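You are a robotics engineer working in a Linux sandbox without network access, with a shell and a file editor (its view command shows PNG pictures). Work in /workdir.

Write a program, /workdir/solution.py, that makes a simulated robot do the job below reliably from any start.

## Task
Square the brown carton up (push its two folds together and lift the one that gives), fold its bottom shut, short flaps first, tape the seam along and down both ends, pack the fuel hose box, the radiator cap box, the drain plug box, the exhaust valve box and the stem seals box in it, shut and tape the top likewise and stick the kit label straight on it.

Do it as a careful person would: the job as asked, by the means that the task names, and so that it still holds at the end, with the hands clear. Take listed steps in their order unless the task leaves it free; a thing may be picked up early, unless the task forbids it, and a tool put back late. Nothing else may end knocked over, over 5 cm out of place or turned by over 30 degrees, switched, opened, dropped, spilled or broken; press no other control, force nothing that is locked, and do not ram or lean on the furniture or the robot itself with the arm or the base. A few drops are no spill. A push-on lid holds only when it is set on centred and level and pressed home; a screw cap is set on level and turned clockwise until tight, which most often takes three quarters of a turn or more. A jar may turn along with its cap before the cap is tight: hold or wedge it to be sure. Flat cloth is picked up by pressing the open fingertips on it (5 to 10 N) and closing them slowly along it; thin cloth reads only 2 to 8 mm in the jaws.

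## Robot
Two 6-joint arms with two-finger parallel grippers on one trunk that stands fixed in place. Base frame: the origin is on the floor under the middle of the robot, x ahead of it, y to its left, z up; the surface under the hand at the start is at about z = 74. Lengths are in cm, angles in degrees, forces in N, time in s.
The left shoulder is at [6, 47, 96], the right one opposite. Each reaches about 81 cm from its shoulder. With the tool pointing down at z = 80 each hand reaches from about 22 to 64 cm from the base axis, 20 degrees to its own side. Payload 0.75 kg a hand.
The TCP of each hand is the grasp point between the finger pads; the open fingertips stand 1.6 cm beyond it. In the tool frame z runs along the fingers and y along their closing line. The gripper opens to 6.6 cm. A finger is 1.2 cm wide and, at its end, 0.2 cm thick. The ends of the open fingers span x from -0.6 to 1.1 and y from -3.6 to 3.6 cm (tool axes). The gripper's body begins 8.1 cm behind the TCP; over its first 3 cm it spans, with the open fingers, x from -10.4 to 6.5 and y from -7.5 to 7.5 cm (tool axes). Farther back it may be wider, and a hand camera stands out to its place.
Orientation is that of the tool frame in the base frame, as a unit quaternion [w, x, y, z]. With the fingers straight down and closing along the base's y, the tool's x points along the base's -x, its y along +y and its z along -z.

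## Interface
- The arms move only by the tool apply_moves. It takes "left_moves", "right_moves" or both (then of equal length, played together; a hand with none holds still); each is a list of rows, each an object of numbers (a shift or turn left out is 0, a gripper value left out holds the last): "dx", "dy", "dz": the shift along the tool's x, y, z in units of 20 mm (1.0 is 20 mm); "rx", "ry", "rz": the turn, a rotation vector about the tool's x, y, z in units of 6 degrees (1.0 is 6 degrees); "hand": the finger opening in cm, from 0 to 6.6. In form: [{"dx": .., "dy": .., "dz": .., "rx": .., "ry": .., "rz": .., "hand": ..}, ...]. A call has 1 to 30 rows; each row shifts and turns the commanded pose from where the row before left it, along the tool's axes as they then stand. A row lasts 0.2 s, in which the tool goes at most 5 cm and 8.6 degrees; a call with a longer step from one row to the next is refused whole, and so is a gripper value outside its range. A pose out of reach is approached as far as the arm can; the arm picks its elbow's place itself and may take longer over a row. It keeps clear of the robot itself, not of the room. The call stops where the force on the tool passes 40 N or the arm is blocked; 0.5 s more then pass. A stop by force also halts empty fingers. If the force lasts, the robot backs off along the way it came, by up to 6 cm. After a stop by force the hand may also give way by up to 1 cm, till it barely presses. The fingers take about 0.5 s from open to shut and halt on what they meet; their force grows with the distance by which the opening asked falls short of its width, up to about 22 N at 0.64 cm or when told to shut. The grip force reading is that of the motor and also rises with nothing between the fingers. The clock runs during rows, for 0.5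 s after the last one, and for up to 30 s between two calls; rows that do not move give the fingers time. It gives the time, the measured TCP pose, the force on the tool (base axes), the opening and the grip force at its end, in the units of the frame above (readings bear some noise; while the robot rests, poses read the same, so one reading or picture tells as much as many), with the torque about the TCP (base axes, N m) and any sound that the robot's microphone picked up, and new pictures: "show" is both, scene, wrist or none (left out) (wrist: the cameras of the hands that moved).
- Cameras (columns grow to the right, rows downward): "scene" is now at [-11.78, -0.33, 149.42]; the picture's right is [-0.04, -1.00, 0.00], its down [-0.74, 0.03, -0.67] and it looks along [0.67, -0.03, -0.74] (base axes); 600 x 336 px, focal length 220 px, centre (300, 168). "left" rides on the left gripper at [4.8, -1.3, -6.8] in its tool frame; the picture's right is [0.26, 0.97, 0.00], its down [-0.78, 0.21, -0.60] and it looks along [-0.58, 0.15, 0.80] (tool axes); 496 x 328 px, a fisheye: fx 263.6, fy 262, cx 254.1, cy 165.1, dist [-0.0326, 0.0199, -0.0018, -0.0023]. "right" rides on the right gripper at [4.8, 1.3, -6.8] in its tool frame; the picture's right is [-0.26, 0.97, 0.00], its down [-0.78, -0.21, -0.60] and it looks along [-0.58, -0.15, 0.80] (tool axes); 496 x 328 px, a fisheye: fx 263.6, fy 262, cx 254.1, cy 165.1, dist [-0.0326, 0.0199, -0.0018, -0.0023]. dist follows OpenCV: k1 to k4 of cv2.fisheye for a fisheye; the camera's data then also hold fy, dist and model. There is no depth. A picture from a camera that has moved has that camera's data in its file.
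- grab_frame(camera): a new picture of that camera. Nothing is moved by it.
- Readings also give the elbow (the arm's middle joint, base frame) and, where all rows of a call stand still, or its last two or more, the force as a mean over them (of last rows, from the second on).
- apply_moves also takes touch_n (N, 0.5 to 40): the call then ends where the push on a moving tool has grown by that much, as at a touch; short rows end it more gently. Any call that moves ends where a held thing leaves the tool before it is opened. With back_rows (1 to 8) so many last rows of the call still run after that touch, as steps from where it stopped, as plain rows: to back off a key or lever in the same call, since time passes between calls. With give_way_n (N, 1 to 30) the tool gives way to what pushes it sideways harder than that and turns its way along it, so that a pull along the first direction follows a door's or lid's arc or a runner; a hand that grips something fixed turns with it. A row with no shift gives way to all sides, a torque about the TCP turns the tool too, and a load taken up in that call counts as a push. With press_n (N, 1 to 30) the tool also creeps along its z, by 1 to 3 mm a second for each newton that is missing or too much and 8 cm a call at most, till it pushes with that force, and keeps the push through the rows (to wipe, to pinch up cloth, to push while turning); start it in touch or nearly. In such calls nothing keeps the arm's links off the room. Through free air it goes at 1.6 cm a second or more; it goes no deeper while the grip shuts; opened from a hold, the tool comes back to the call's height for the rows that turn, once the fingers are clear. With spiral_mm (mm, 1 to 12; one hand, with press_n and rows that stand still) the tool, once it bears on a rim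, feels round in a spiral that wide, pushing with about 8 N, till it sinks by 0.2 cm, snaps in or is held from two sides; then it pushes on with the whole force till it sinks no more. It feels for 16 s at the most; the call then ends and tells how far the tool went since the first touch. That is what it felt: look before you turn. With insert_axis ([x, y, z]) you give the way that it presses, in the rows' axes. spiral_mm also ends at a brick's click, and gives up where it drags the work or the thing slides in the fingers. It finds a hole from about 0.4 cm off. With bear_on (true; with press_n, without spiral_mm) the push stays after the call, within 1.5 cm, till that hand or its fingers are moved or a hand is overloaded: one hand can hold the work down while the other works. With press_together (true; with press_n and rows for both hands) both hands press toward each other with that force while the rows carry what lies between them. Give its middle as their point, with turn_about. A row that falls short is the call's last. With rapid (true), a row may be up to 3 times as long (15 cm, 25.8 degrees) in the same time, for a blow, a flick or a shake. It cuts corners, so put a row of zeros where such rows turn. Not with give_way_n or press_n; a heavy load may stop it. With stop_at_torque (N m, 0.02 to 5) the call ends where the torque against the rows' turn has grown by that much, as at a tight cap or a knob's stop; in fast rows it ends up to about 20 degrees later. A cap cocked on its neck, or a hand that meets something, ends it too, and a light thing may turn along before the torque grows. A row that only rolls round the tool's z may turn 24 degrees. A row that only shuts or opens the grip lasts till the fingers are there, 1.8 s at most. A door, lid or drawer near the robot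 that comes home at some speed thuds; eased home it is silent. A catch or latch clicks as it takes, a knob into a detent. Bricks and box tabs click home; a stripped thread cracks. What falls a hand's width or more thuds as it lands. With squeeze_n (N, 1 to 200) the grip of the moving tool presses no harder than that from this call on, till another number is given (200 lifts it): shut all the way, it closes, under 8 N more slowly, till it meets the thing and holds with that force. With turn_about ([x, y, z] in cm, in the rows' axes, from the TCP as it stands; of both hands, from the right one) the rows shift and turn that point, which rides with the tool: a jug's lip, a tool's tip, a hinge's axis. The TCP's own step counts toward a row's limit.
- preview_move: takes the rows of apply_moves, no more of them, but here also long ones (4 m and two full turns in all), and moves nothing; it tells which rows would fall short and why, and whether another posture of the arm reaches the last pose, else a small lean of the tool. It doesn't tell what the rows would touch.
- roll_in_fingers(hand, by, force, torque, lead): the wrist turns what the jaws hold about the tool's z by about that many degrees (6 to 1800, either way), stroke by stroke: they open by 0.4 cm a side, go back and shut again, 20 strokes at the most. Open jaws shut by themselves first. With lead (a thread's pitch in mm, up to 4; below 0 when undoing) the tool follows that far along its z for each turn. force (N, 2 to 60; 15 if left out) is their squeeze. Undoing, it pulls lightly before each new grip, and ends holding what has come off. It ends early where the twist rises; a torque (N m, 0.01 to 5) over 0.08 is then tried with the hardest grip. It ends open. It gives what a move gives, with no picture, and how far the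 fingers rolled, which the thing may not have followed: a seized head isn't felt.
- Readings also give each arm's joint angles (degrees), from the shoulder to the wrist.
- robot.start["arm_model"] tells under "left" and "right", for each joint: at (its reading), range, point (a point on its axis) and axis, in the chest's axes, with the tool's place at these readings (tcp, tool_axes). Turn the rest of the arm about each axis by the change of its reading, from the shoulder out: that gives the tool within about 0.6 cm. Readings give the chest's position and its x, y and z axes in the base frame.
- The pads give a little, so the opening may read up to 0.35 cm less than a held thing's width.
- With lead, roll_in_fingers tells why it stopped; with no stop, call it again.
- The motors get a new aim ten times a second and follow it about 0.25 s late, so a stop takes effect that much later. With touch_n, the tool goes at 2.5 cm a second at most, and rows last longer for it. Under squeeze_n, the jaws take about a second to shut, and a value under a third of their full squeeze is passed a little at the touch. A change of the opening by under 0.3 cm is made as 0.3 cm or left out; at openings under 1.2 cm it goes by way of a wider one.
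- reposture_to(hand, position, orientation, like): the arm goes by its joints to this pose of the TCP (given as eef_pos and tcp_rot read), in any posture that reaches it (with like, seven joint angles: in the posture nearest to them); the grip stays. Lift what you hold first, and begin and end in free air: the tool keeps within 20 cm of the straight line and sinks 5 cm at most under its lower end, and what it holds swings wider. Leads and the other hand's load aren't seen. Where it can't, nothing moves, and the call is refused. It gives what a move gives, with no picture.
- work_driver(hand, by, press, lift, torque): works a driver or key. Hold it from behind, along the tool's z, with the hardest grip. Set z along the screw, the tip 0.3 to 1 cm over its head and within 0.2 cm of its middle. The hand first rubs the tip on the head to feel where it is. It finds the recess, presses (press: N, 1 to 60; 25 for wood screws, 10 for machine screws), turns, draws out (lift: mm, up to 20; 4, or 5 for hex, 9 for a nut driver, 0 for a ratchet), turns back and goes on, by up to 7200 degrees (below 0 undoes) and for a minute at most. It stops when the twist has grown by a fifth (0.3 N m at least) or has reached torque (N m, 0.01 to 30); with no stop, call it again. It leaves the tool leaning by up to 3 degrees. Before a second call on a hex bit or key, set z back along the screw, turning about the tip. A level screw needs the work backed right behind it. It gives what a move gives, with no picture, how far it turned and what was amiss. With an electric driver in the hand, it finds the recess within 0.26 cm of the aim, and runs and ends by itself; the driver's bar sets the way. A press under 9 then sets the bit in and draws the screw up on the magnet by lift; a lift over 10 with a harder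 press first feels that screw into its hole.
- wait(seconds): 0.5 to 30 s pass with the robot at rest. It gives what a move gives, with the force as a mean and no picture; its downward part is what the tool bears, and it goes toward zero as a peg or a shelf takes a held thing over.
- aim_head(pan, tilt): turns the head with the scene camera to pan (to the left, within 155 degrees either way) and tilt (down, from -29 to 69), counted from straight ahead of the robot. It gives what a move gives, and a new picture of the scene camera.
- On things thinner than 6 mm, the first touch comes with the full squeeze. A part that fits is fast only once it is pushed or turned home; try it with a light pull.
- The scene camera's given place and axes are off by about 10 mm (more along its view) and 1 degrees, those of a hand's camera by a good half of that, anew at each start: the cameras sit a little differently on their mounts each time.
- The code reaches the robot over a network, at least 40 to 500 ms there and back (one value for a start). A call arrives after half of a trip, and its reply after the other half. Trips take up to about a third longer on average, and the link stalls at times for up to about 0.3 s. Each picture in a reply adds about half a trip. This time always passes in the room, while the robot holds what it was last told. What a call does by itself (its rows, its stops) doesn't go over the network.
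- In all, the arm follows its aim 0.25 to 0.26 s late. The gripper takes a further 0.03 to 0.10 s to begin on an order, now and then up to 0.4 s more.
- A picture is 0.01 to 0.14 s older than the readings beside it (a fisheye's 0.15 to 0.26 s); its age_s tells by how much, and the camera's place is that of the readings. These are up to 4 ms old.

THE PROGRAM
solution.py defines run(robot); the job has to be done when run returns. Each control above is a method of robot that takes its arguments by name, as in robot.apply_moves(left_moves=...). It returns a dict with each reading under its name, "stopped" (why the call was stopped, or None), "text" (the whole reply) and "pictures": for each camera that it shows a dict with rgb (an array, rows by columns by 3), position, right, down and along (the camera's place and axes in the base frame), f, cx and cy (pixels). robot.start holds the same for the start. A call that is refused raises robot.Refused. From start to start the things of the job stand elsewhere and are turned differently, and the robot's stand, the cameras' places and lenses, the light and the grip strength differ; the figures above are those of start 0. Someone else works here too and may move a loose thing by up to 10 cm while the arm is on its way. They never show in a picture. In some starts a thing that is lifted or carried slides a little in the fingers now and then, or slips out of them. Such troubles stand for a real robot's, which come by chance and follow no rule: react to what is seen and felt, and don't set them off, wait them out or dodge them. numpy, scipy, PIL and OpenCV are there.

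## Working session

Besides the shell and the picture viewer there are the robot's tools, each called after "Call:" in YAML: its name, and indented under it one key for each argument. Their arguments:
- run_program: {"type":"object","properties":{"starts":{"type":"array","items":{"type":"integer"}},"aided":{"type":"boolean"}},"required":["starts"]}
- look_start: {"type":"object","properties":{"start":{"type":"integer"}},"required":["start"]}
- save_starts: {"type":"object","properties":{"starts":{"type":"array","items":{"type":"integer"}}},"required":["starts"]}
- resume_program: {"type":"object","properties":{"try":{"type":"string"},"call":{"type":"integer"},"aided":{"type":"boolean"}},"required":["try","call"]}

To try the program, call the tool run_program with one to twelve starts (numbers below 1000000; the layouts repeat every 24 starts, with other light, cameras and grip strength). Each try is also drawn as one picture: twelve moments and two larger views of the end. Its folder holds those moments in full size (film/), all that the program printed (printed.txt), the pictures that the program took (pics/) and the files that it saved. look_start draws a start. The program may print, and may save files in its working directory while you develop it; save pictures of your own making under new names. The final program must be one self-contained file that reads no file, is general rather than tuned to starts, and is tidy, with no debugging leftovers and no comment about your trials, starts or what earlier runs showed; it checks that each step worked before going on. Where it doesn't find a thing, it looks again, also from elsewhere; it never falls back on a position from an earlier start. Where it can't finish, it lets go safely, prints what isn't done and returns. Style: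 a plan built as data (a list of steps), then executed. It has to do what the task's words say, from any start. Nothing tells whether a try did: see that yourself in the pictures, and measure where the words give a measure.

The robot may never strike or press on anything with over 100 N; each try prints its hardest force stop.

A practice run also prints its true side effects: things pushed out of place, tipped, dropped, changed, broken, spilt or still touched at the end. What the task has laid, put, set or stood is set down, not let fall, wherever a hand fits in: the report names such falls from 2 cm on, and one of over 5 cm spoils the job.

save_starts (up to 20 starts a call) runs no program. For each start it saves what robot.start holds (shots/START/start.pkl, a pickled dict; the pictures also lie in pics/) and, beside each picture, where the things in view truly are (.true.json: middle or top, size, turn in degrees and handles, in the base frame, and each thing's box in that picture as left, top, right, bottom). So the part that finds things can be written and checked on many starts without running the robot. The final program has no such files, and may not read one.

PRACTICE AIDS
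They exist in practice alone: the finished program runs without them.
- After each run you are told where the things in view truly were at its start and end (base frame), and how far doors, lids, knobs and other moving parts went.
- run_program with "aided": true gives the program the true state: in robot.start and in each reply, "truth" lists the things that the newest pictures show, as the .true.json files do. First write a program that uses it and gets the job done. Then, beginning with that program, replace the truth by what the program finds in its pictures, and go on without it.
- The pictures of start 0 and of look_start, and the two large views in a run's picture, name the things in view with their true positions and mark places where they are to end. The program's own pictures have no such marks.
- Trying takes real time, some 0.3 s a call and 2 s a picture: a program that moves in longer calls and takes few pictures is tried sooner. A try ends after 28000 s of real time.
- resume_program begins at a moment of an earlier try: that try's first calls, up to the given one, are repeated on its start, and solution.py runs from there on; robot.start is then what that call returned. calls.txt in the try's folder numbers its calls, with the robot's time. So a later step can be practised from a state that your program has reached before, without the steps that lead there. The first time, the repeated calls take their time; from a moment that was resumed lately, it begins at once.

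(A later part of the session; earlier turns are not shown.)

```bash
cd /workdir; for s in 5063 5032 5054 5027 5039; do echo == $s; grep "!!\|TROUBLE\|GAVE\|CRASH" runs/142_start$s/printed.txt | cut -c1-170; done; echo == 5018; grep -n "!!\|TROUBLE\|GAVE\|CRASH\|^@.* [5-9] " runs/142_start5018/printed.txt | cut -c1-170
```

```text
== 5063
   !! stop at call 61 row 1 (left hand): the held thing left the tool; the commanded p
TROUBLE make_room:1223 set_box_down:1190 swing_to:372 the held thing slipped out
== 5032
   !! stop at call 194 row 11 (right hand): the held thing left the tool; the commanded
TROUBLE tape_far_end:1673 stroke:2265 stroke:1663 the tape does not stick
   !! stop at call 598 row 11 (right hand): the arm was blocked; the commanded pose is 
TROUBLE tape_near_end:1693 stroke:2265 stroke:1663 the tape does not stick
== 5054
== 5027
== 5039
   !! stop at call 86 row 3 (left hand): the held thing left the tool; the commanded p
TROUBLE make_room:1222 take_box:1179 the held thing slipped out
== 5018
47:TROUBLE tape_near_end:1693 stroke:2265 stroke:1663 the tape does not stick
65:@413 t855 5 pack drain plug box
68:@432 t900 6 pack exhaust valve box
80:TROUBLE pack:1832 take_box:1185 the fuel hose box could not be picked up
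93:TROUBLE pack:1832 take_box:1185 the fuel hose box could not be picked up
104:TROUBLE pack:1832 take_box:1185 the fuel hose box could not be picked up
114:   !! stop at call 806 row 3 (left hand): the held thing left the tool; the commanded p
115:TROUBLE pack:1832 take_box:1179 the held thing slipped out
126:   !! stop at call 917 row 10 (left hand): the held thing left the tool; the commanded 
127:TROUBLE pack:1832 take_box:1183 set_box_down:1190 swing_to:372 the held thing slipped out
130:GAVE UP
```

```bash
cd /workdir && sed -n '/^# -* handling the boxes/,/^# -* squaring/p' final.py; sed -n '/^def pack/,/^# -* the label/p' final.py
```

```text
# ---------------------------------------------------------------- handling the boxes

FINGERS = np.array([(x * (0.85 + 0.36 * up), y * (3.6 + 0.45 * up), TIP - up)
                    for up in (0, 1.5, 3, 4.5) for x in (-1, 0, 1) for y in (-1, 1)])


def rim(name):
    """Points around a box, just over its foot."""
    length, width, height = BOXES[name]
    return np.array([(x * length / 2, y * width / 2, 1 - height / 2)
                     for x in np.linspace(-1, 1, 5) for y in (-1, 0, 1)])


def other_boxes(job, name):
    return [(pose, BOXES[other]) for other, pose in job.boxes.items() if other != name]


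def stretch(pose):
    """How far out from the left shoulder a pose lies."""
    return np.hypot(*(pose.p - SHOULDER['left'])[:2])


def elbow_room(pose):
    """How many degrees the left arm's joints stay off their limits, and off folding it against its own base."""
    q = joints_for('left', pose)
    return joint_room(q) if q is None else min(joint_room(q), 160 - q[2])


def box_grip(job, name):
    """The handiest way to take a box with the left hand, in the box's axes, and how awkward it is."""
    box, (length, width, height) = job.boxes[name], BOXES[name]
    handiest = np.inf, None
    for flip, shift, tilt, lean, skew in product((0, 180), (0, -length / 5, length / 5), (0, 15, -15, 30, -30, 45, -45),
                                                 (0, 4 * height, -4 * height), (0, 10, -10, 20, -20)):
        cost = abs(shift) / 2 + abs(tilt) / 10 + abs(lean) / 2 + abs(skew) / (OPEN - width)
        if cost < handiest[0]:
            R = rot(Z, flip + skew) @ rot(X, lean) @ rot(Y, tilt) @ DOWN
            grip = tip_at([shift, 0, max(-0.4, height / 2 - 2.2)], R)
            if elbow_room(box @ grip) > 5:
                room = min([outside(box @ grip @ FINGERS, *other) for other in other_boxes(job, name)] + [1.2])
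                cost += 8 * (1.2 - room) + abs(joints_for('left', box @ grip)[5]) / 400
                handiest = min(handiest, (cost, grip), key=lambda option: option[0])
    return handiest


def park_left_hand(rig):
    above = rig.aim['left'] + max(0, 90 - rig.aim['left'].p[2]) * Z
    rig.move({'left': [above] + swing('left', above, PARKED['left'])}, speed=22, grip={'left': OPEN})


def look_for_boxes(job):
    park_left_hand(job.rig)
    job.see_boxes()


def hover(job, name, pose):
    """Looks at a box with the left hand's camera, from behind a pose; tells whether it is where it was taken to be."""
    rig, planned = job.rig, job.boxes[name]
    rig.swing_to('left', pose @ Pose([3, 0, -6]) + 3 * Z, grip={'left': OPEN})
    seen = job.eyes.box(name, planned)
    if seen:
        job.boxes[name] = seen
    else:
        look_for_boxes(job)
    return seen and near(seen, planned, 2, 15)


def draw_near(job, name):
    """Drags a box that stands too far off to be gripped toward the left arm, under the fingertips."""
    rig, box = job.rig, job.boxes[name]
    others = other_boxes(job, name) + [(footing(job.carton), (28, 41, 8))]

    def ease(way):
        swept = np.vstack([box @ rim(name) + share * way for share in np.linspace(0.1, 1, 10)])
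        return min([outside(swept, *other) for other in others] + [2]) - np.linalg.norm(way) / 10
    ways = [length * rot(Z, turn) @ X for length in range(3, 34, 2) for turn in range(60, 220, 10)]
    way = max((way for way in ways if stretch(box + way) < 56), key=ease)
    away = unit((box.p - SHOULDER['left']) * (1, 1, 0))
    finger = tip_at(BOXES[name][2] / 2 * Z - BOXES[name][1] / 6 * unit(way), leaning(away, 25))
    if hover(job, name, within_reach('left', finger + box.p)):
        at = within_reach('left', finger + job.boxes[name].p)
        rig.move({'left': at + 2 * Z}, grip={'left': 1.5})
        depth = rig.press(lambda depth: {'left': at + -depth * Z}, 0.3, 1.5, 0.6)
        rig.move({'left': at + (way - depth * Z)}, speed=6)
        look_for_boxes(job)


def take_box(job, name):
    """Lifts a box off the table; returns the grip on it."""
    rig = job.rig
    for _ in range(8):
        cost, grip = box_grip(job, name)
        if cost > 3 and stretch(job.boxes[name]) > 58:
            draw_near(job, name)
        elif hover(job, name, job.boxes[name] @ grip):
            at = job.boxes[name] @ grip
            rig.move({'left': at.back(3.5)}, speed=8)
            rig.move({'left': at}, speed=5)
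            rig.grip({'left': 0}, squeeze_n=10)
            job.taken_at = at
            rig.move({'left': at + 6 * Z}, speed=10)
            if abs(rig.opening('left') - BOXES[name][1]) < 0.5:
                straight = frame(grip.R[:, 2] * vec(1, 0, 1), y=Y * np.sign(grip.R[1, 1]))
                return Pose(straight @ grip.R.T @ grip.p, straight)
            set_box_down(job, at + 0.5 * Z)
            look_for_boxes(job)
    raise Trouble(f'the {name} could not be picked up')


def set_box_down(job, at):
    rig = job.rig
    rig.swing_to('left', at + 8 * Z, at + 3 * Z)
    rig.lower('left', at, 1)
    job.taken_at = None
    rig.grip({'left': OPEN})


def free_spot(job, name, grip, border):
    """The nearest place left of the border where a box can stand apart from the others."""
    spots = [Pose([x, y, TABLE + BOXES[name][2] / 2], rot(Z, yaw))
             for x in range(28, 62, 2) for y in range(34, 72, 2) for yaw in (0, 90, 180, 270)]
    spots.sort(key=lambda spot: -spot.p[1] + 0.3 * spot.p[0] + spot.gap(job.boxes[name])[1] / 30)
    for apart in (4.5, 3.5, 2.5):
        for spot in spots:
            edge = spot @ rim(name)
            if (edge[:, 1].min() > border and job.eyes.on_table(edge).min() > 1.5 + BOXES[name][2]
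                    and all(outside(edge, *other) > apart for other in other_boxes(job, name))
                    and stretch(spot) < 56 and elbow_room(spot @ grip) > 15):
                return spot
    raise Trouble(f'there is no room on the table for the {name}')


def make_room(job):
    """Moves the boxes that are in the carton's way, far off or hard to grip to free places."""
    rig = job.rig
    border = max(job.site.p[1] + 27, 33)
    for _ in range(12):
        cost = {name: box_grip(job, name)[0] for name in job.boxes}
        astray = [name for name, box in job.boxes.items()
                  if (box @ rim(name))[:, 1].min() < border - 1.5 or stretch(box) > 58 or cost[name] > 3]
        if not astray:
            return rig.move(READY, speed=22)
        name = min(astray, key=cost.get)
        grip = take_box(job, name)
        set_box_down(job, free_spot(job, name, grip, border) @ grip)
        look_for_boxes(job)
    raise Trouble('the boxes are still in the way')


# ---------------------------------------------------------------- squaring the carton up
def pack(job, name):
    """Sets a box down at its place in the carton."""
    rig = job.rig
    if name not in job.boxes:
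        return
    x, floor, lean = PACKING[name]
    _, width, height = BOXES[name]
    grip = take_box(job, name)
    rig.move({'left': rig.aim['left'] + 14 * Z})
    top = deck(job.see_carton())
    place = top @ Pose([x, 1, floor + height / 2 - 9.5], rot(Z, 90 * np.sign(grip.R[0, 0])))
    at = (place.turned(top.R[:, 1], -lean) + width / 2 * sin(abs(lean)) * Z) @ grip
    over = at + (top.p[2] + 15 - at.p[2]) * Z
    rig.swing_to('left', over)
    rig.move({'left': at + 3 * Z}, speed=10)
    rig.lower('left', at, 1)
    require(abs(rig.opening('left') - width) < 0.6, f'the {name} slipped out of the hand')
    job.taken_at = None
    rig.grip({'left': min(OPEN, width + 1)})
    rig.move({'left': [at.back(4), over]}, speed=10)
    rig.grip({'left': OPEN})
    require(job.eyes.box(name, place, True), f'the {name} is not seen in the carton')
    del job.boxes[name]
    rig.move({'left': swing('left', over, READY['left'])})


def is_packed(name, job):
    """Whether a box has left the table and shows in the carton."""
    rig, top = job.rig, deck(job.carton)
    park_left_hand(rig)
    if name in job.boxes and (name in job.missing_boxes()
                              or outside([job.boxes[name].p], top, (LENGTH, WIDTH, 30)) < 0):
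        over = top @ Pose([2, 4, 15], rot(Z, -90) @ DOWN)
        rig.move({'left': [READY['left'], *swing('left', READY['left'], over)]}, rest=2)
        if job.eyes.shows_inside(name, top):
            del job.boxes[name]
        rig.swing_to('left', READY['left'])
    return name not in job.boxes


# ---------------------------------------------------------------- the label
```

```bash
cd /workdir && grep -n "  tape \|taped\|TROUBLE\|!!" runs/142_start5032/printed.txt | cut -c1-330; echo;  grep -n "  tape \|taped" runs/142_start5018/printed.txt | cut -c1-330; grep -n "fuel" runs/142_start5018/printed.txt | head -12 | cut -c1-200
```

```text
40:   !! stop at call 194 row 11 (right hand): the held thing left the tool; the commanded
42:  tape  [-13.7  -0.6  -5.1] e[ 0.4 -0.5] ln-30 c[ 4.4 -1.2] lag 0.6  [-13.7  -0.8  -4.1] e[-0.  -0.2] ln-30 c[ 4.4 -1.2] lag 0.5 || [-13.5   1.   -5.2] e[ 0.2 -0.5] ln-31 c[ 4.5 -1.3] lag 0.8 |r| [-13.7   0.   -4.7] e[ 0.4 -0.4] ln-30 c[ 4.7 -1.6] lag 0.7 |
43:TROUBLE tape_far_end:1673 stroke:2265 stroke:1663 the tape does not stick
60:  tape  [-13.7   0.7  -5.9] e[ 0.2 -0.3] ln-27 c[1.9 0.5] lag 1.4 r [-13.7  -0.7  -4.4] e[ 0.3 -0.2] ln-27 c[1.9 0.5] lag 1.6 |rr
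62:  tape r [-9.7  0.6  1.5] e[-0.2  0. ] ln6 c[2.5 0. ] lag 1.4 r|rrrr [-2.6 -0.2  1.5] e[-0.3 -0.3] ln5 c[2.6 0.7] lag 1.4 |rrr [2.8 0.2 1.4] e[-0.2  0. ] ln6 c[2.7 0.7] lag 1.4 |rrrrr| [4.2 0.2 1.4] e[-0.5 -0.1] ln4 c[2.7 0.6] lag 1.7 |rrrrr| [3.8 0.1 1.4] e[-0.5 -0.1] ln4 c[2.7 0.6] lag 1.9 |rrrr
64:  tape  [13.6 -0.2 -1.2] e[-0.6 -1. ] ln54 c[3.1 0.7] lag 1.0 r|| [13.7  0.1 -0.1] e[-0.5 -0.9] ln51 c[3.1 0.7] lag 0.7 |rr
106:  tape SrSr [-13.6   0.4  -5.3] e[ 0.2 -0.5] ln-28 c[-1.3 -1.1] lag 1.4 Sr|rr
107:   !! stop at call 598 row 11 (right hand): the arm was blocked; the commanded pose is 
110:  tape r [-9.8  0.1  1.4] e[-0.4 -0.2] ln4 c[-1.3 -1.1] lag 1.5 r|rrrr [-2.8  0.3  1.4] e[-0.5 -0.2] ln5 c[-1.3 -1. ] lag 1.6 |rrr [3.4 0.1 1.4] e[-0.6 -0.1] ln5 c[-1.3 -1. ] lag 1.6 |rrrr
112:  tape  [13.6  0.4 -1.4] e[-0.4 -1.1] ln56 c[-1.3 -0.8] lag 0.9 |r| [13.4 -0.2  0.2] e[-0.3 -0.5] ln55 c[-1.3 -0.8] lag 0.9 r|| [13.6 -0.2 -0.8] e[-0.2 -0.2] ln53 c[-1.3 -0.8] lag 0.9 |
113:TROUBLE tape_near_end:1693 stroke:2265 stroke:1663 the tape does not stick

42:  tape r [-13.7   0.4  -6.2] e[ 0.5 -0.7] ln-22 c[-1.9  1.6] lag 1.4 r [-13.7  -0.9  -5. ] e[ 0.6 -0.5] ln-23 c[-1.9  1.6] lag 1.4 |rr
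44:  tape r [-10.6  -0.3   1.4] e[0.  0.2] ln7 c[-1.2  1.4] lag 1.5 |rrrrrr| [-10.8  -0.3   1.4] e[0.  0.2] ln7 c[-1.2  1.4] lag 1.8 |rrrrr| [-10.5  -0.4   1.4] e[-0.   0.2] ln5 c[-1.2  1.4] lag 2.1 |rrr [-3.8  0.4  1.4] e[0. 0.] ln8 c[-1.3  1.9] lag 2.1 |rrrr| [-2.7  0.5  1.4] e[-0.1 -0.1] ln6 c[-1.2  1.1] lag 1.7 |rrr| [-2.3  
46:  tape rr [13.6 -0.1 -4. ] e[-1.3  0.8] ln44 c[-0.3  1.6] lag 1.0 r [13.7  1.2 -2.5] e[-1.3  2.5] ln44 c[-0.3  1.6] lag 0.9 |S| [13.7  1.2 -3.8] e[1.7 2.7] ln43 c[-0.4  1.6] lag 0.8 || [13.9  0.7 -4. ] e[-1.8  3.8] ln42 c[-0.5  1.5] lag 0.8 |
69:   EYE box fuel hose [ 1.  -0.4 -0.2 -2.5] 
70:   EYE box fuel hose [ 1.1 -0.4 -0.3 -2.5] 
71:   EYE boxes fuel hose [ -0.   -0.3  -0.2 -15.5] 
72:   EYE box fuel hose [ 0.8 -0.3 -0.1 -4.9] 
73:   EYE boxes fuel hose [ -0.1  -0.4  -0.2 -15.8] 
74:   EYE box fuel hose [ 0.7 -0.4 -0.1 -4.6] 
75:   EYE boxes fuel hose [ -1.   -1.3  -0.2 -12.1] 
76:   EYE box fuel hose [ 0.8 -0.4 -0.2 -4.2] 
77:   EYE box fuel hose [ 0.9 -0.4 -0.2 -3.3] 
78:   EYE boxes fuel hose [ -0.6  -0.8  -0.2 -21.6] 
79:   EYE box fuel hose [ 1.  -0.4 -0.2  2.5] 
80:TROUBLE pack:1832 take_box:1185 the fuel hose box could not be picked up
```

```bash
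cd /workdir && ls && wc -l final.py && grep -n "^def \|^class " final.py | head -200
```

```text
at.py
b.sh
design.py
dry.py
e.py
ed.py
ends.py
film.sh
final.py
ik1.py
last.sh
lay.py
lay2.py
lay3.py
lg.sh
mont.py
old
pic.sh
pics
pm.py
rec.py
runs
shots
show.sh
sid.py
sid2.py
solution.py
src
src_108
src_112
src_116
src_125
src_131
start0
sum.sh
t.py
t1.py
t2.py
t3.py
tb.py
tb2.py
tb3.py
tc.py
tc2.sh
tcal.py
tf.py
tg.py
tg2.py
tg3.py
tg4.py
tg5.py
tg6.py
tg7.py
tg8.py
th.py
tidy.py
tidy2.py
tidy3.py
tk.py
tl.py
tl2.py
tm.py
tn.py
tools.py
tq.py
treg.py
ts.py
tt.py
tv.py
tw.py
v
zoom.py
2049 final.py
26:class Trouble(Exception):
30:class Slip(Trouble):
34:def require(fact, complaint):
39:def both(value):
43:def through(stages):
50:def vec(*v):
54:def unit(v):
59:def sin(deg):
63:def cos(deg):
67:def heading(v):
72:def wrap(deg, period=360):
76:def rot(axis, deg):
80:def turn_vector(R):
84:def turn_matrix(v):
88:def frame(z, x=None, y=None):
97:class Pose:
131:def near(a, b, shift, turn):
135:def straight(start, goal):
140:def level(pose):
145:def outside(points, pose, size):
165:def tip_at(point, R):
170:def leaning(toward, tilt, camera=-1):
175:def joints_for(hand, pose, like=None):
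196:def pose_for(hand, q):
205:def within_reach(hand, pose):
215:def swing(hand, start, goal, steps=12):
223:def joint_room(q):
228:def sag_and_friction(hand, q, load):
241:def shoulder_load(hand, pose):
247:def lifting_steps(hand, a, b):
255:def in_step(paths, shift, turn, loaded=()):
270:class Rig:
422:def block(size, pose=Pose()):
427:def drum(radius, height, pose):
433:def placed(pose, blocks):
456:class Carton:
529:def lying(ground, square):
535:def footing(carton):
540:def deck(carton):
545:def on_flap(hand, kind, angle, radius, off=0.5):
554:def ramp(value, low, high):
558:def tint(hue, width, strength, rgb):
566:def whiteness(level, rgb):
570:def darkness(rgb):
578:class View:
609:def depths(blocks, rays):
618:class Outline:
678:def fit(views, shape, spread, stuff, radii=(4, 3, 2, 1.5, 1, 1), cameras=None):
705:def nudge(values):
710:def slid(values):
715:def find(views, blocks, stuff, guess, spread, radii=(2, 1.5, 1, 1)):
721:def best(options):
726:def grid(xs, ys, z, step):
730:def locate(view, blocks, stuff, spots, turns):
757:def box_shape(name):
763:def like_box(name, rgb):
770:class Eyes:
959:class Job:
1034:def survey(job):
1061:def choose_site(gun, label):
1067:def choose_bench(gun, label):
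1085:def rim(name):
1092:def other_boxes(job, name):
1096:def stretch(pose):
1101:def elbow_room(pose):
1107:def box_grip(job, name):
1124:def park_left_hand(rig):
1129:def look_for_boxes(job):
1134:def hover(job, name, pose):
1146:def draw_near(job, name):
1166:def take_box(job, name):
1188:def set_box_down(job, at):
1196:def free_spot(job, name, grip, border):
1211:def make_room(job):
1235:def on_flat(ground, height):
1241:def slide_flat(job):
1259:def pushing_fold(tilt, angle):
1265:def astride_fold(tilt, angle):
1273:def at_folds(at_fold, ground, angle, push, nearer=0):
1281:def break_open(job):
1311:def back_hinge(carton):
1316:def on_back_flap(swivel, hinge, rise, pitch):
1321:def holds_card(rig, hand):
1325:def stand_up(job):
1348:def flap_grips(top, angle, skew=0.0):
1358:def take_short_flaps(job):
1373:def let_go(rig):
1378:def true_up(job):
1394:def at_long_walls(top, depth):
1400:def turn_for_taping(job):
1424:def folding_short(hand, angle, off=0.3):
1431:def creasing_short(hand):
1436:def breaking_short(hand, angle, off):
1442:def break_short_creases(job):
1458:def stay_folded(carton, creased):
1462:def fold_short_flaps(job, creasing):
1481:def folding_long(hand, angle, off=0.5):
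1489:def push_long_flaps(job, hands, x):
1504:def holding_short(inside, z):
1510:def fold_long_top_flaps(job):
1522:def astride_seam(y, z):
1527:def hold_seam(job):
1545:def gun_grip(pitch):
1550:def rolling(top, point, lean):
1555:def beside_carton(job):
1560:def holds_gun(rig):
1564:def take_gun(job):
1588:def sight_gun(job):
1596:def sight_roller(job, point, inward):
1605:def carry_gun(job, *stages):
1611:def brace(job, shift):
1616:def hold_beside_seam(job, y=-6, tilt=45):
1627:def stroke(job, way, inward, lean, strain, lead=0):
1667:def tape_far_end(job):
1678:def tape_along_seam(job):
1685:def tape_near_end(job):
1698:def tear_tape_off(job):
1707:def lay_gun_down(job):
1720:def gun_is_home(job):
1725:def put_gun_back(job):
1736:def is_taped(job):
1750:def check_tape(job):
1765:def quarters(carton):
1770:def roll_over(job, quarter):
1799:def spreading(hand, kind, angle, off):
1806:def spread_flaps(job, kind):
1825:def pack(job, name):
1851:def is_packed(name, job):
1871:def label_grip(pitch):
1876:def over_feeder(label):
1880:def take_label(job):
1899:def lay_label(job):
1926:def is_labelled(job):
1930:def see_laid_label(job):
1936:def press_label(job):
1951:def back_off(rig, hand):
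1958:def withdraw(job):
1989:def give_up(job):
2026:def carry_out(job, part):
2043:def run(robot):
```

```bash
cd /workdir && sed -n 1,455p final.py
```

```text
"""Erects a flat carton, tapes its bottom, packs five boxes in it, tapes its top and labels it.

The things are found by fitting shapes made of blocks to the edges in the pictures. PLAN, at the end of the file,
lists the steps part by part. A step that finds that it did not work raises Trouble; the hands then withdraw and the
part is begun again, leaving out what is seen to be done. Lengths are in cm and angles in degrees.
"""
import re
from collections import namedtuple
from contextlib import suppress
from functools import partial
from itertools import product

import cv2
import numpy as np
from scipy import ndimage
from scipy.spatial import ConvexHull
from scipy.spatial.transform import Rotation

X, Y, Z = np.eye(3)
TABLE = 74.0
HANDS = ('left', 'right')
SIDE = {'left': 1, 'right': -1}
CAMERAS = ('scene', *HANDS)


class Trouble(Exception):
    """A step did not work."""


class Slip(Trouble):
    """A held thing slipped out of the fingers."""


def require(fact, complaint):
    if not fact:
        raise Trouble(complaint)


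def both(value):
    return dict.fromkeys(HANDS, value)


def through(stages):
    """Turns a list of poses by hand into a path for each hand."""
    return {hand: [stage[hand] for stage in stages] for hand in stages[0]}


# ---------------------------------------------------------------- geometry

def vec(*v):
    return np.array(v, float)


def unit(v):
    v = np.asarray(v, float)
    return v / np.linalg.norm(v, axis=-1, keepdims=True)


def sin(deg):
    return np.sin(np.radians(deg))


def cos(deg):
    return np.cos(np.radians(deg))


def heading(v):
    """The angle of a vector about the vertical."""
    return np.degrees(np.arctan2(v[1], v[0]))


def wrap(deg, period=360):
    return (deg + period / 2) % period - period / 2


def rot(axis, deg):
    return Rotation.from_rotvec(unit(axis) * np.radians(deg)).as_matrix()


def turn_vector(R):
    return np.degrees(Rotation.from_matrix(R).as_rotvec())


def turn_matrix(v):
    return Rotation.from_rotvec(np.radians(v)).as_matrix()


def frame(z, x=None, y=None):
    """The rotation with this z axis whose x (or y) axis is nearest to the one given."""
    z = unit(z)
    if x is None:
        x = np.cross(y, z)
    x = unit(np.asarray(x, float) - z * np.dot(x, z))
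    return np.column_stack([x, np.cross(z, x), z])


class Pose:
    """A rigid transform: pose @ pose composes, pose @ points maps points."""

    def __init__(self, p=(0, 0, 0), R=np.eye(3)):
        self.p, self.R = np.array(p, float), np.array(R, float)

    def __matmul__(self, other):
        if isinstance(other, Pose):
            return Pose(self.p + self.R @ other.p, self.R @ other.R)
        return np.asarray(other, float) @ self.R.T + self.p

    def __add__(self, shift):
        return Pose(self.p + shift, self.R)

    def inv(self):
        return Pose(-self.R.T @ self.p, self.R.T)

    def back(self, distance):
        return self + -distance * self.R[:, 2]

    def turned(self, axis, deg, about=None):
        about = self.p if about is None else np.asarray(about, float)
        R = rot(axis, deg)
        return Pose(about + R @ (self.p - about), R @ self.R)

    def toward(self, other, share):
        turn = turn_vector(self.R.T @ other.R)
        return Pose(self.p + share * (other.p - self.p), self.R @ turn_matrix(share * turn))

    def gap(self, other):
        """The distance and the angle to another pose."""
        return np.linalg.norm(self.p - other.p), np.linalg.norm(turn_vector(self.R.T @ other.R))


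def near(a, b, shift, turn):
    return bool(np.less(a.gap(b), (shift, turn)).all())


def straight(start, goal):
    """Poses on the direct way from start to goal."""
    return [start.toward(goal, share) for share in np.linspace(0, 1, 7)]


def level(pose):
    """The pose's place and heading on the floor."""
    return Pose(pose.p * (1, 1, 0), rot(Z, heading(pose.R[:, 0])))


def outside(points, pose, size):
    """How far the nearest of the points lies outside a block (negative inside)."""
    beyond = np.abs(pose.inv() @ points) - np.asarray(size) / 2
    return (np.linalg.norm(np.maximum(beyond, 0), axis=-1) + np.minimum(beyond.max(-1), 0)).min()


# ---------------------------------------------------------------- the arms

DOWN = frame(-Z, x=-X)
TIP = 1.6
OPEN = 6.6
LONGEST_ROW = 4.8, 8.3
SHOULDER = {'left': vec(6, 47, 96), 'right': vec(6, -47, 96)}
MIRROR = {'left': -1, 'right': 1}
UPPER_ARM, FOREARM, WRIST_TO_TCP, CRANK = 30.585, 30.0, 19.98, 11.227
JOINT_RANGE = np.array([[-175, 175], [-104, 70], [16, 178], [-175, 175], [-105, 126], [-175, 175]], float)
PARKED = {hand: Pose([22, 64 * s, 102], rot(Z, 30 * s) @ DOWN) for hand, s in SIDE.items()}
READY = {hand: Pose([32, 32 * s, 102], DOWN) for hand, s in SIDE.items()}


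def tip_at(point, R):
    """The TCP pose that has the fingertips at this point."""
    return Pose(point, R).back(TIP)


def leaning(toward, tilt, camera=-1):
    """The tool pointing down and `toward` a level direction, its camera under it (-1) or over it (1)."""
    return frame(toward * sin(tilt) - Z * cos(tilt), x=camera * (toward * cos(tilt) + Z * sin(tilt)))


def joints_for(hand, pose, like=None):
    """The six joint angles for a TCP pose (wrist posture nearest to `like`), or None."""
    wrist = pose.back(WRIST_TO_TCP).p - SHOULDER[hand]
    d = np.linalg.norm(wrist)
    if not 8 < d < UPPER_ARM + FOREARM:
        return None
    swing = heading(wrist)
    lean = heading((wrist[2], np.hypot(*wrist[:2])))
    upper = lean - CRANK - np.degrees(np.arccos((UPPER_ARM**2 + d * d - FOREARM**2) / (2 * UPPER_ARM * d)))
    fore = lean + np.degrees(np.arccos((FOREARM**2 + d * d - UPPER_ARM**2) / (2 * FOREARM * d)))
    M = (rot(Z, swing) @ rot(Y, fore)).T @ pose.R
    roll, bend, spin = heading(M[:, 2]), np.degrees(np.arccos(np.clip(M[2, 2], -1, 1))), heading((-M[2, 0], M[2, 1]))
    m = MIRROR[hand]
    q = vec(m * swing, upper, fore - upper, m * roll, bend, m * spin)
    if like is not None and abs(wrap(q[3] - like[3])) > 90:
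        q[3:] = wrap(q[3] + 180), -bend, wrap(q[5] + 180)
    if like is not None:
        q[[3, 5]] = like[[3, 5]] + wrap(q[[3, 5]] - like[[3, 5]])
    return q


def pose_for(hand, q):
    """The TCP pose at these joint angles."""
    m = MIRROR[hand]
    swing = rot(Z, m * q[0])
    fore = swing @ rot(Y, q[1] + q[2])
    wrist = SHOULDER[hand] + UPPER_ARM * swing @ rot(Y, q[1] + CRANK) @ Z + FOREARM * fore @ Z
    return Pose(wrist, fore @ rot(Z, m * q[3]) @ rot(Y, q[4]) @ rot(Z, m * q[5])).back(-WRIST_TO_TCP)


def within_reach(hand, pose):
    """The pose, leant about the fingertips as far as it takes to keep the elbow bent."""
    tips = pose.back(-TIP).p
    for lean in range(35):
        leant = pose.turned(np.cross(pose.R[:, 2], tips - SHOULDER[hand]), lean, tips)
        if np.linalg.norm(leant.back(WRIST_TO_TCP).p - SHOULDER[hand]) < 59.5 and joints_for(hand, leant)[1] < 66:
            return leant
    return pose


def swing(hand, start, goal, steps=12):
    """The poses on the way from start to goal when all joints turn evenly."""
    a, b = (joints_for(hand, within_reach(hand, pose)) for pose in (start, goal))
    if a is None or b is None:
        raise Trouble(f'the {hand} hand cannot reach {np.round(goal.p)}')
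    return [pose_for(hand, a + (b - a) * (i + 1) / steps) for i in range(steps)]


def joint_room(q):
    """How many degrees the joints stay off their nearest limit."""
    return -99.0 if q is None else float(min((q - JOINT_RANGE[:, 0]).min(), (JOINT_RANGE[:, 1] - q).min()))


def sag_and_friction(hand, q, load):
    """Per joint, in degrees: how far gravity bends it off its command, and how far friction holds it back."""
    m = MIRROR[hand]
    fore = rot(Z, m * q[0]) @ rot(Y, q[1] + q[2])
    tool = pose_for(hand, q).R[:, 2]
    levers = vec(sin(q[1] + CRANK), sin(q[1] + q[2]), tool @ rot(Z, m * q[0]) @ X)
    shoulder = levers @ (vec(1.13, 0.68, 0.29) + load * vec(0.29, 0.29, 0.19))
    elbow = levers @ (vec(0, 0.44, 0) + load * vec(0, 0.29, 0.19))
    droop = np.cross(Z, tool)
    sag = vec(0, shoulder, elbow, 0.4 * m * droop @ fore[:, 2], 0.13 * droop @ fore @ rot(Z, m * q[3]) @ Y, 0)
    return sag, vec(0.15, 0.35 + 0.48 * abs(shoulder), 0.1 + 0.8 * abs(elbow), 0.15, 0.15, 0.15)


def shoulder_load(hand, pose):
    """How hard the shoulder has to work with a load in the hand; from about 2.3 on it can hardly lift."""
    q = joints_for(hand, pose)
    return 99.0 if q is None else sag_and_friction(hand, q, 1)[0][1]


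def lifting_steps(hand, a, b):
    """How many steps the shoulder needs to lift a load from one pose to another; stretched out, it is slow."""
    start, end = joints_for(hand, a), joints_for(hand, b)
    if start is None or end is None:
        return 1
    return (start[1] - end[1]) / np.interp(shoulder_load(hand, a), (1.5, 1.9, 2.25), (6, 1.8, 0.5))


def in_step(paths, shift, turn, loaded=()):
    """Cuts the hands' paths into equally many short steps; wide turns go the way that suits the wrist's joints."""
    steps = {hand: [] for hand in paths}
    for leg in range(1, max(map(len, paths.values()))):
        ends = {hand: (path[min(leg, len(path)) - 1], path[min(leg, len(path) - 1)]) for hand, path in paths.items()}
        needs = [max(np.divide(a.gap(b), (shift, turn))) for a, b in ends.values()]
        needs += [lifting_steps(hand, *ends[hand]) for hand in loaded]
        count = max(1, int(np.ceil(max(needs) - 1e-6)))
        for hand, (a, b) in ends.items():
            line = [a.toward(b, (i + 1) / count) for i in range(count)]
            turns = swing(hand, a, b, count) if a.gap(b)[1] > 25 else line
            steps[hand] += [Pose(at.p, turned.R) for at, turned in zip(line, turns)]
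    return steps


class Rig:
    """The robot, driven by absolute poses; the commands lead the soft joints by their sag and friction."""

    def __init__(self, robot):
        self.robot, self.reply = robot, robot.start
        self.load = dict.fromkeys(HANDS, 0.0)
        self.zero = {hand: np.zeros(6) for hand in HANDS}
        self.heard = ''
        self.aim = {hand: self.pose(hand) for hand in HANDS}
        self.sent = dict(self.aim)
        self.lead = {hand: np.zeros(6) for hand in HANDS}

    def rebase(self):
        """Commands both hands anew to where they stand."""
        for hand in HANDS:
            try:
                self.anchor(hand, self.pose(hand), self.joints(hand))
            except self.robot.Refused:
                self.aim[hand], self.sent[hand] = self.pose(hand), self.correction(hand).inv() @ self.pose(hand)

    def correction(self, hand):
        """The motion from where the motors read the hand to where it is."""
        return pose_for(hand, self.joints(hand)) @ pose_for(hand, self.joints(hand) - self.zero[hand]).inv()

    def pose(self, hand):
        w, x, y, z = self.reply[hand + '_tcp_rot']
        return self.correction(hand) @ Pose(self.reply[hand + '_eef_pos'], Rotation.from_quat([x, y, z, w]).as_matrix())

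    def joints(self, hand):
        return np.delete(self.reply[hand + '_joint angles'], 2) + self.zero[hand]

    def opening(self, hand):
        return self.reply[hand + '_gripper_width']

    def lag(self, hand):
        """By how much something holds the hand back from its aim."""
        return self.pose(hand).p - self.aim[hand].p

    def anchor(self, hand, pose, like=None):
        """Goes to a pose in free air by an absolute command, from which later rows count."""
        q = joints_for(hand, pose, like) - self.zero[hand]
        sent = pose_for(hand, q - sag_and_friction(hand, q, self.load[hand])[0])
        x, y, z, w = Rotation.from_matrix(sent.R).as_quat()
        self.reply = self.robot.reposture_to(hand=hand, position=sent.p.tolist(), orientation=[w, x, y, z],
                                             like=np.insert(q, 2, 0).tolist())
        self.aim[hand], self.sent[hand], self.lead[hand] = pose, sent, np.zeros(6)

    def _command(self, hand, track):
        """The commands that make the hand follow a track of poses."""
        q, commands = joints_for(hand, self.aim[hand], self.joints(hand)), []
        for pose in track:
            before, q = q, joints_for(hand, pose, q)
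            if q is not None and abs(q[5]) < 190:
                q[5] = np.clip(q[5], -172.5, 172.5)
            if joint_room(q) < min(2, joint_room(before) - 0.1):
                raise Trouble(f'the {hand} hand cannot reach {np.round(pose.p)}')
            sag, friction = sag_and_friction(hand, q, self.load[hand])
            self.lead[hand] = np.clip(self.lead[hand] + (q - before) / 0.25, -1, 1)
            commands.append(pose_for(hand, q - self.zero[hand] - sag + friction * self.lead[hand]))
        return commands

    def move(self, paths, speed=15.0, spin=35.0, grip=None, rest=0, stalls=0, **options):
        """Leads each hand of `paths` through its poses, in step."""
        paths = {hand: [self.aim[hand]] + [within_reach(hand, pose) for pose in np.atleast_1d(path)]
                 for hand, path in paths.items()}
        tracks = in_step(paths, 0.2 * speed, 0.2 * spin)
        leads = {hand: self._command(hand, tracks[hand]) for hand in paths}
        commands = in_step({hand: [self.sent[hand]] + lead + lead[-1:] * rest for hand, lead in leads.items()},
                           *LONGEST_ROW, [hand for hand in paths if self.load[hand]])
        rows = {}
        for hand, poses in commands.items():
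            poses = [self.sent[hand]] + poses
            rows[hand] = [self._row(a.inv() @ b, (grip or {}).get(hand)) for a, b in zip(poses, poses[1:])]
            self.aim[hand], self.sent[hand] = paths[hand][-1], poses[-1]
        self.heard, openings = '', {hand: self.opening(hand) for hand in paths}
        for first in range(0, len(poses) - 1, 30):
            moves = {hand + '_moves': rows[hand][first:first + 30] for hand in rows}
            self.reply = self.robot.apply_moves(**moves, **options)
            self.heard += ' '.join(line for line in self.reply['text'].splitlines() if line.startswith('heard'))
            stop = self.reply['stopped']
            if 'short by' in self.reply['text'] and not stop:
                self.rebase()
                short = max(self.aim[hand].gap(path[-1])[0] for hand, path in paths.items())
                return require(short < 2.5, 'a pose is out of reach')
            if stop:
                self.rebase()
                row = first + int(re.search(r'row (\d+)', stop)[1])
                gaps = [[sum(pose.gap(commands[hand][row - 1])) for pose in leads[hand]] for hand in paths]
                done = np.sum(gaps, axis=0).argmin()
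                if 'left the tool' in stop:
                    if not grip and any(self.opening(hand) <= max(0.1, openings[hand] / 2) for hand in paths):
                        raise Slip('the held thing slipped out')
                else:
                    sagged = all(np.hypot(*(self.aim[hand].p - tracks[hand][done].p)[:2]) < 4 for hand in paths)
                    patience = 5 if any(self.load[hand] for hand in paths) else 1
                    require('blocked;' in stop and sagged and stalls < patience, f'a move was stopped: {stop}')
                    speed, spin, stalls = 1.5, 6, stalls + 1
                remaining = {hand: track[done:] for hand, track in tracks.items()}
                return self.move(remaining, speed=speed, spin=spin, grip=grip, rest=rest, stalls=stalls, **options)

    def swing_to(self, hand, goal, *further, **options):
        """Brings a hand to a goal with all its joints turning evenly, and straight on through further poses."""
        self.move({hand: swing(hand, self.aim[hand], goal) + list(further)}, **options)

    def escape(self, hand, pose):
        """Moves a hand toward a pose, as far as its joints allow."""
        q = joints_for(hand, self.aim[hand], self.joints(hand))
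        goal = joints_for(hand, within_reach(hand, pose), q)
        if goal is not None:
            goal = np.clip(goal, *(JOINT_RANGE + (4, -4)).T)
            self.move({hand: [pose_for(hand, q + share * (goal - q)) for share in np.linspace(0.1, 1, 10)]}, speed=8)

    def unwind(self, hand, pose):
        """Brings a hand through free air to a pose, from whatever posture its wrist is in."""
        q = self.joints(hand)
        if q[4] > 10 and abs(q[[3, 5]]).max() < 160:
            return self.swing_to(hand, pose, spin=25)
        try:
            self.anchor(hand, pose)
        except self.robot.Refused:
            self.escape(hand, self.aim[hand] + vec(8, 20 * np.sign(SHOULDER[hand][1]), 4))
            self.anchor(hand, pose)

    def press(self, poses, depth, limit, strain):
        """Moves the hands to poses(depth), deeper and deeper till they are held back by `strain`; returns the depth."""
        while True:
            here, deeper = poses(depth), poses(depth + 1)
            self.move(here, speed=4)
            held = np.mean([self.lag(hand) @ (here[hand].p - deeper[hand].p) for hand in here])
            if held > strain - 0.15 or depth >= limit:
                return depth
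            depth = min(limit, depth + strain + 0.15 - max(held, 0))

    def lower(self, hand, pose, doubt):
        """Sets a held thing down at a pose, or where it meets something up to `doubt` higher."""
        try:
            self.press(lambda depth: {hand: pose + -depth * Z}, -doubt, 0, 0.7)
        except Trouble:
            if self.pose(hand).gap(pose)[0] > 3:
                raise

    @staticmethod
    def _row(step, opening):
        row = dict(zip(('dx', 'dy', 'dz', 'rx', 'ry', 'rz'), map(float, [*step.p / 2, *turn_vector(step.R) / 6])))
        return row if opening is None else {**row, 'hand': float(opening)}

    def grip(self, openings, **options):
        self.move({hand: self.aim[hand] for hand in openings}, grip=openings, rest=1, **options)


# ---------------------------------------------------------------- the shapes of the things

def block(size, pose=Pose()):
    """A list of one block: its middle and its three half edges."""
    return np.vstack([pose.p, (pose.R * size).T / 2])[None]


def drum(radius, height, pose):
    """A cylinder, made of blocks."""
    size = 2 * radius, radius * 0.39, height
    return np.vstack([block(size, pose @ Pose(R=rot(Z, turn))) for turn in np.arange(0, 180, 22.5)])


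def placed(pose, blocks):
    """The blocks, moved by a pose."""
    return blocks @ pose.R.T + np.outer((1, 0, 0, 0), pose.p)


BOXES = {'fuel hose box': (10, 4.5, 4), 'radiator cap box': (6.2, 5.5, 4), 'drain plug box': (9, 4.8, 2.6),
         'exhaust valve box': (10.5, 2.8, 2.8), 'stem seals box': (6, 4.5, 2.2)}
WHITE_BOX = 'exhaust valve box'
HANDLE, HUB = block((2.05, 13.35, 2.55), Pose([3.3, 23.35, 0])), Pose([5.8, 10.5, 0])
GUN = np.vstack([HANDLE, drum(3.75, 0.2, HUB + 2.45 * Z)])
LOADED_GUN = np.vstack([HANDLE, drum(5.3, 4.9, HUB), block((11.6, 0.05, 4.8), Pose([3.8, 2.65, 0], rot(Z, 31)))])
ROLLER = 1.4
LABEL = block((7.6, 11.4, 0.05))
FEEDER_RIM = [(x, y, 0) for x in (-6, 6) for y in (-3.4, 2.6, 8.6)]
LENGTH, WIDTH, CARD, FLAP = 24.0, 17.0, 0.35, 8.6
WALLS = ('front', 'right', 'back', 'left')
PAIRS = {'long': ('front', 'back'), 'short': ('left', 'right')}
DECK = 5.08
HINGE_HEIGHT = {'front': DECK, 'back': DECK, 'right': 4.7, 'left': 4.7}
ENDS = {'bottom': -1, 'top': 1}
OUTWARD = {('left', 'short'): X, ('right', 'short'): -X, ('left', 'long'): -Y, ('right', 'long'): Y}
```

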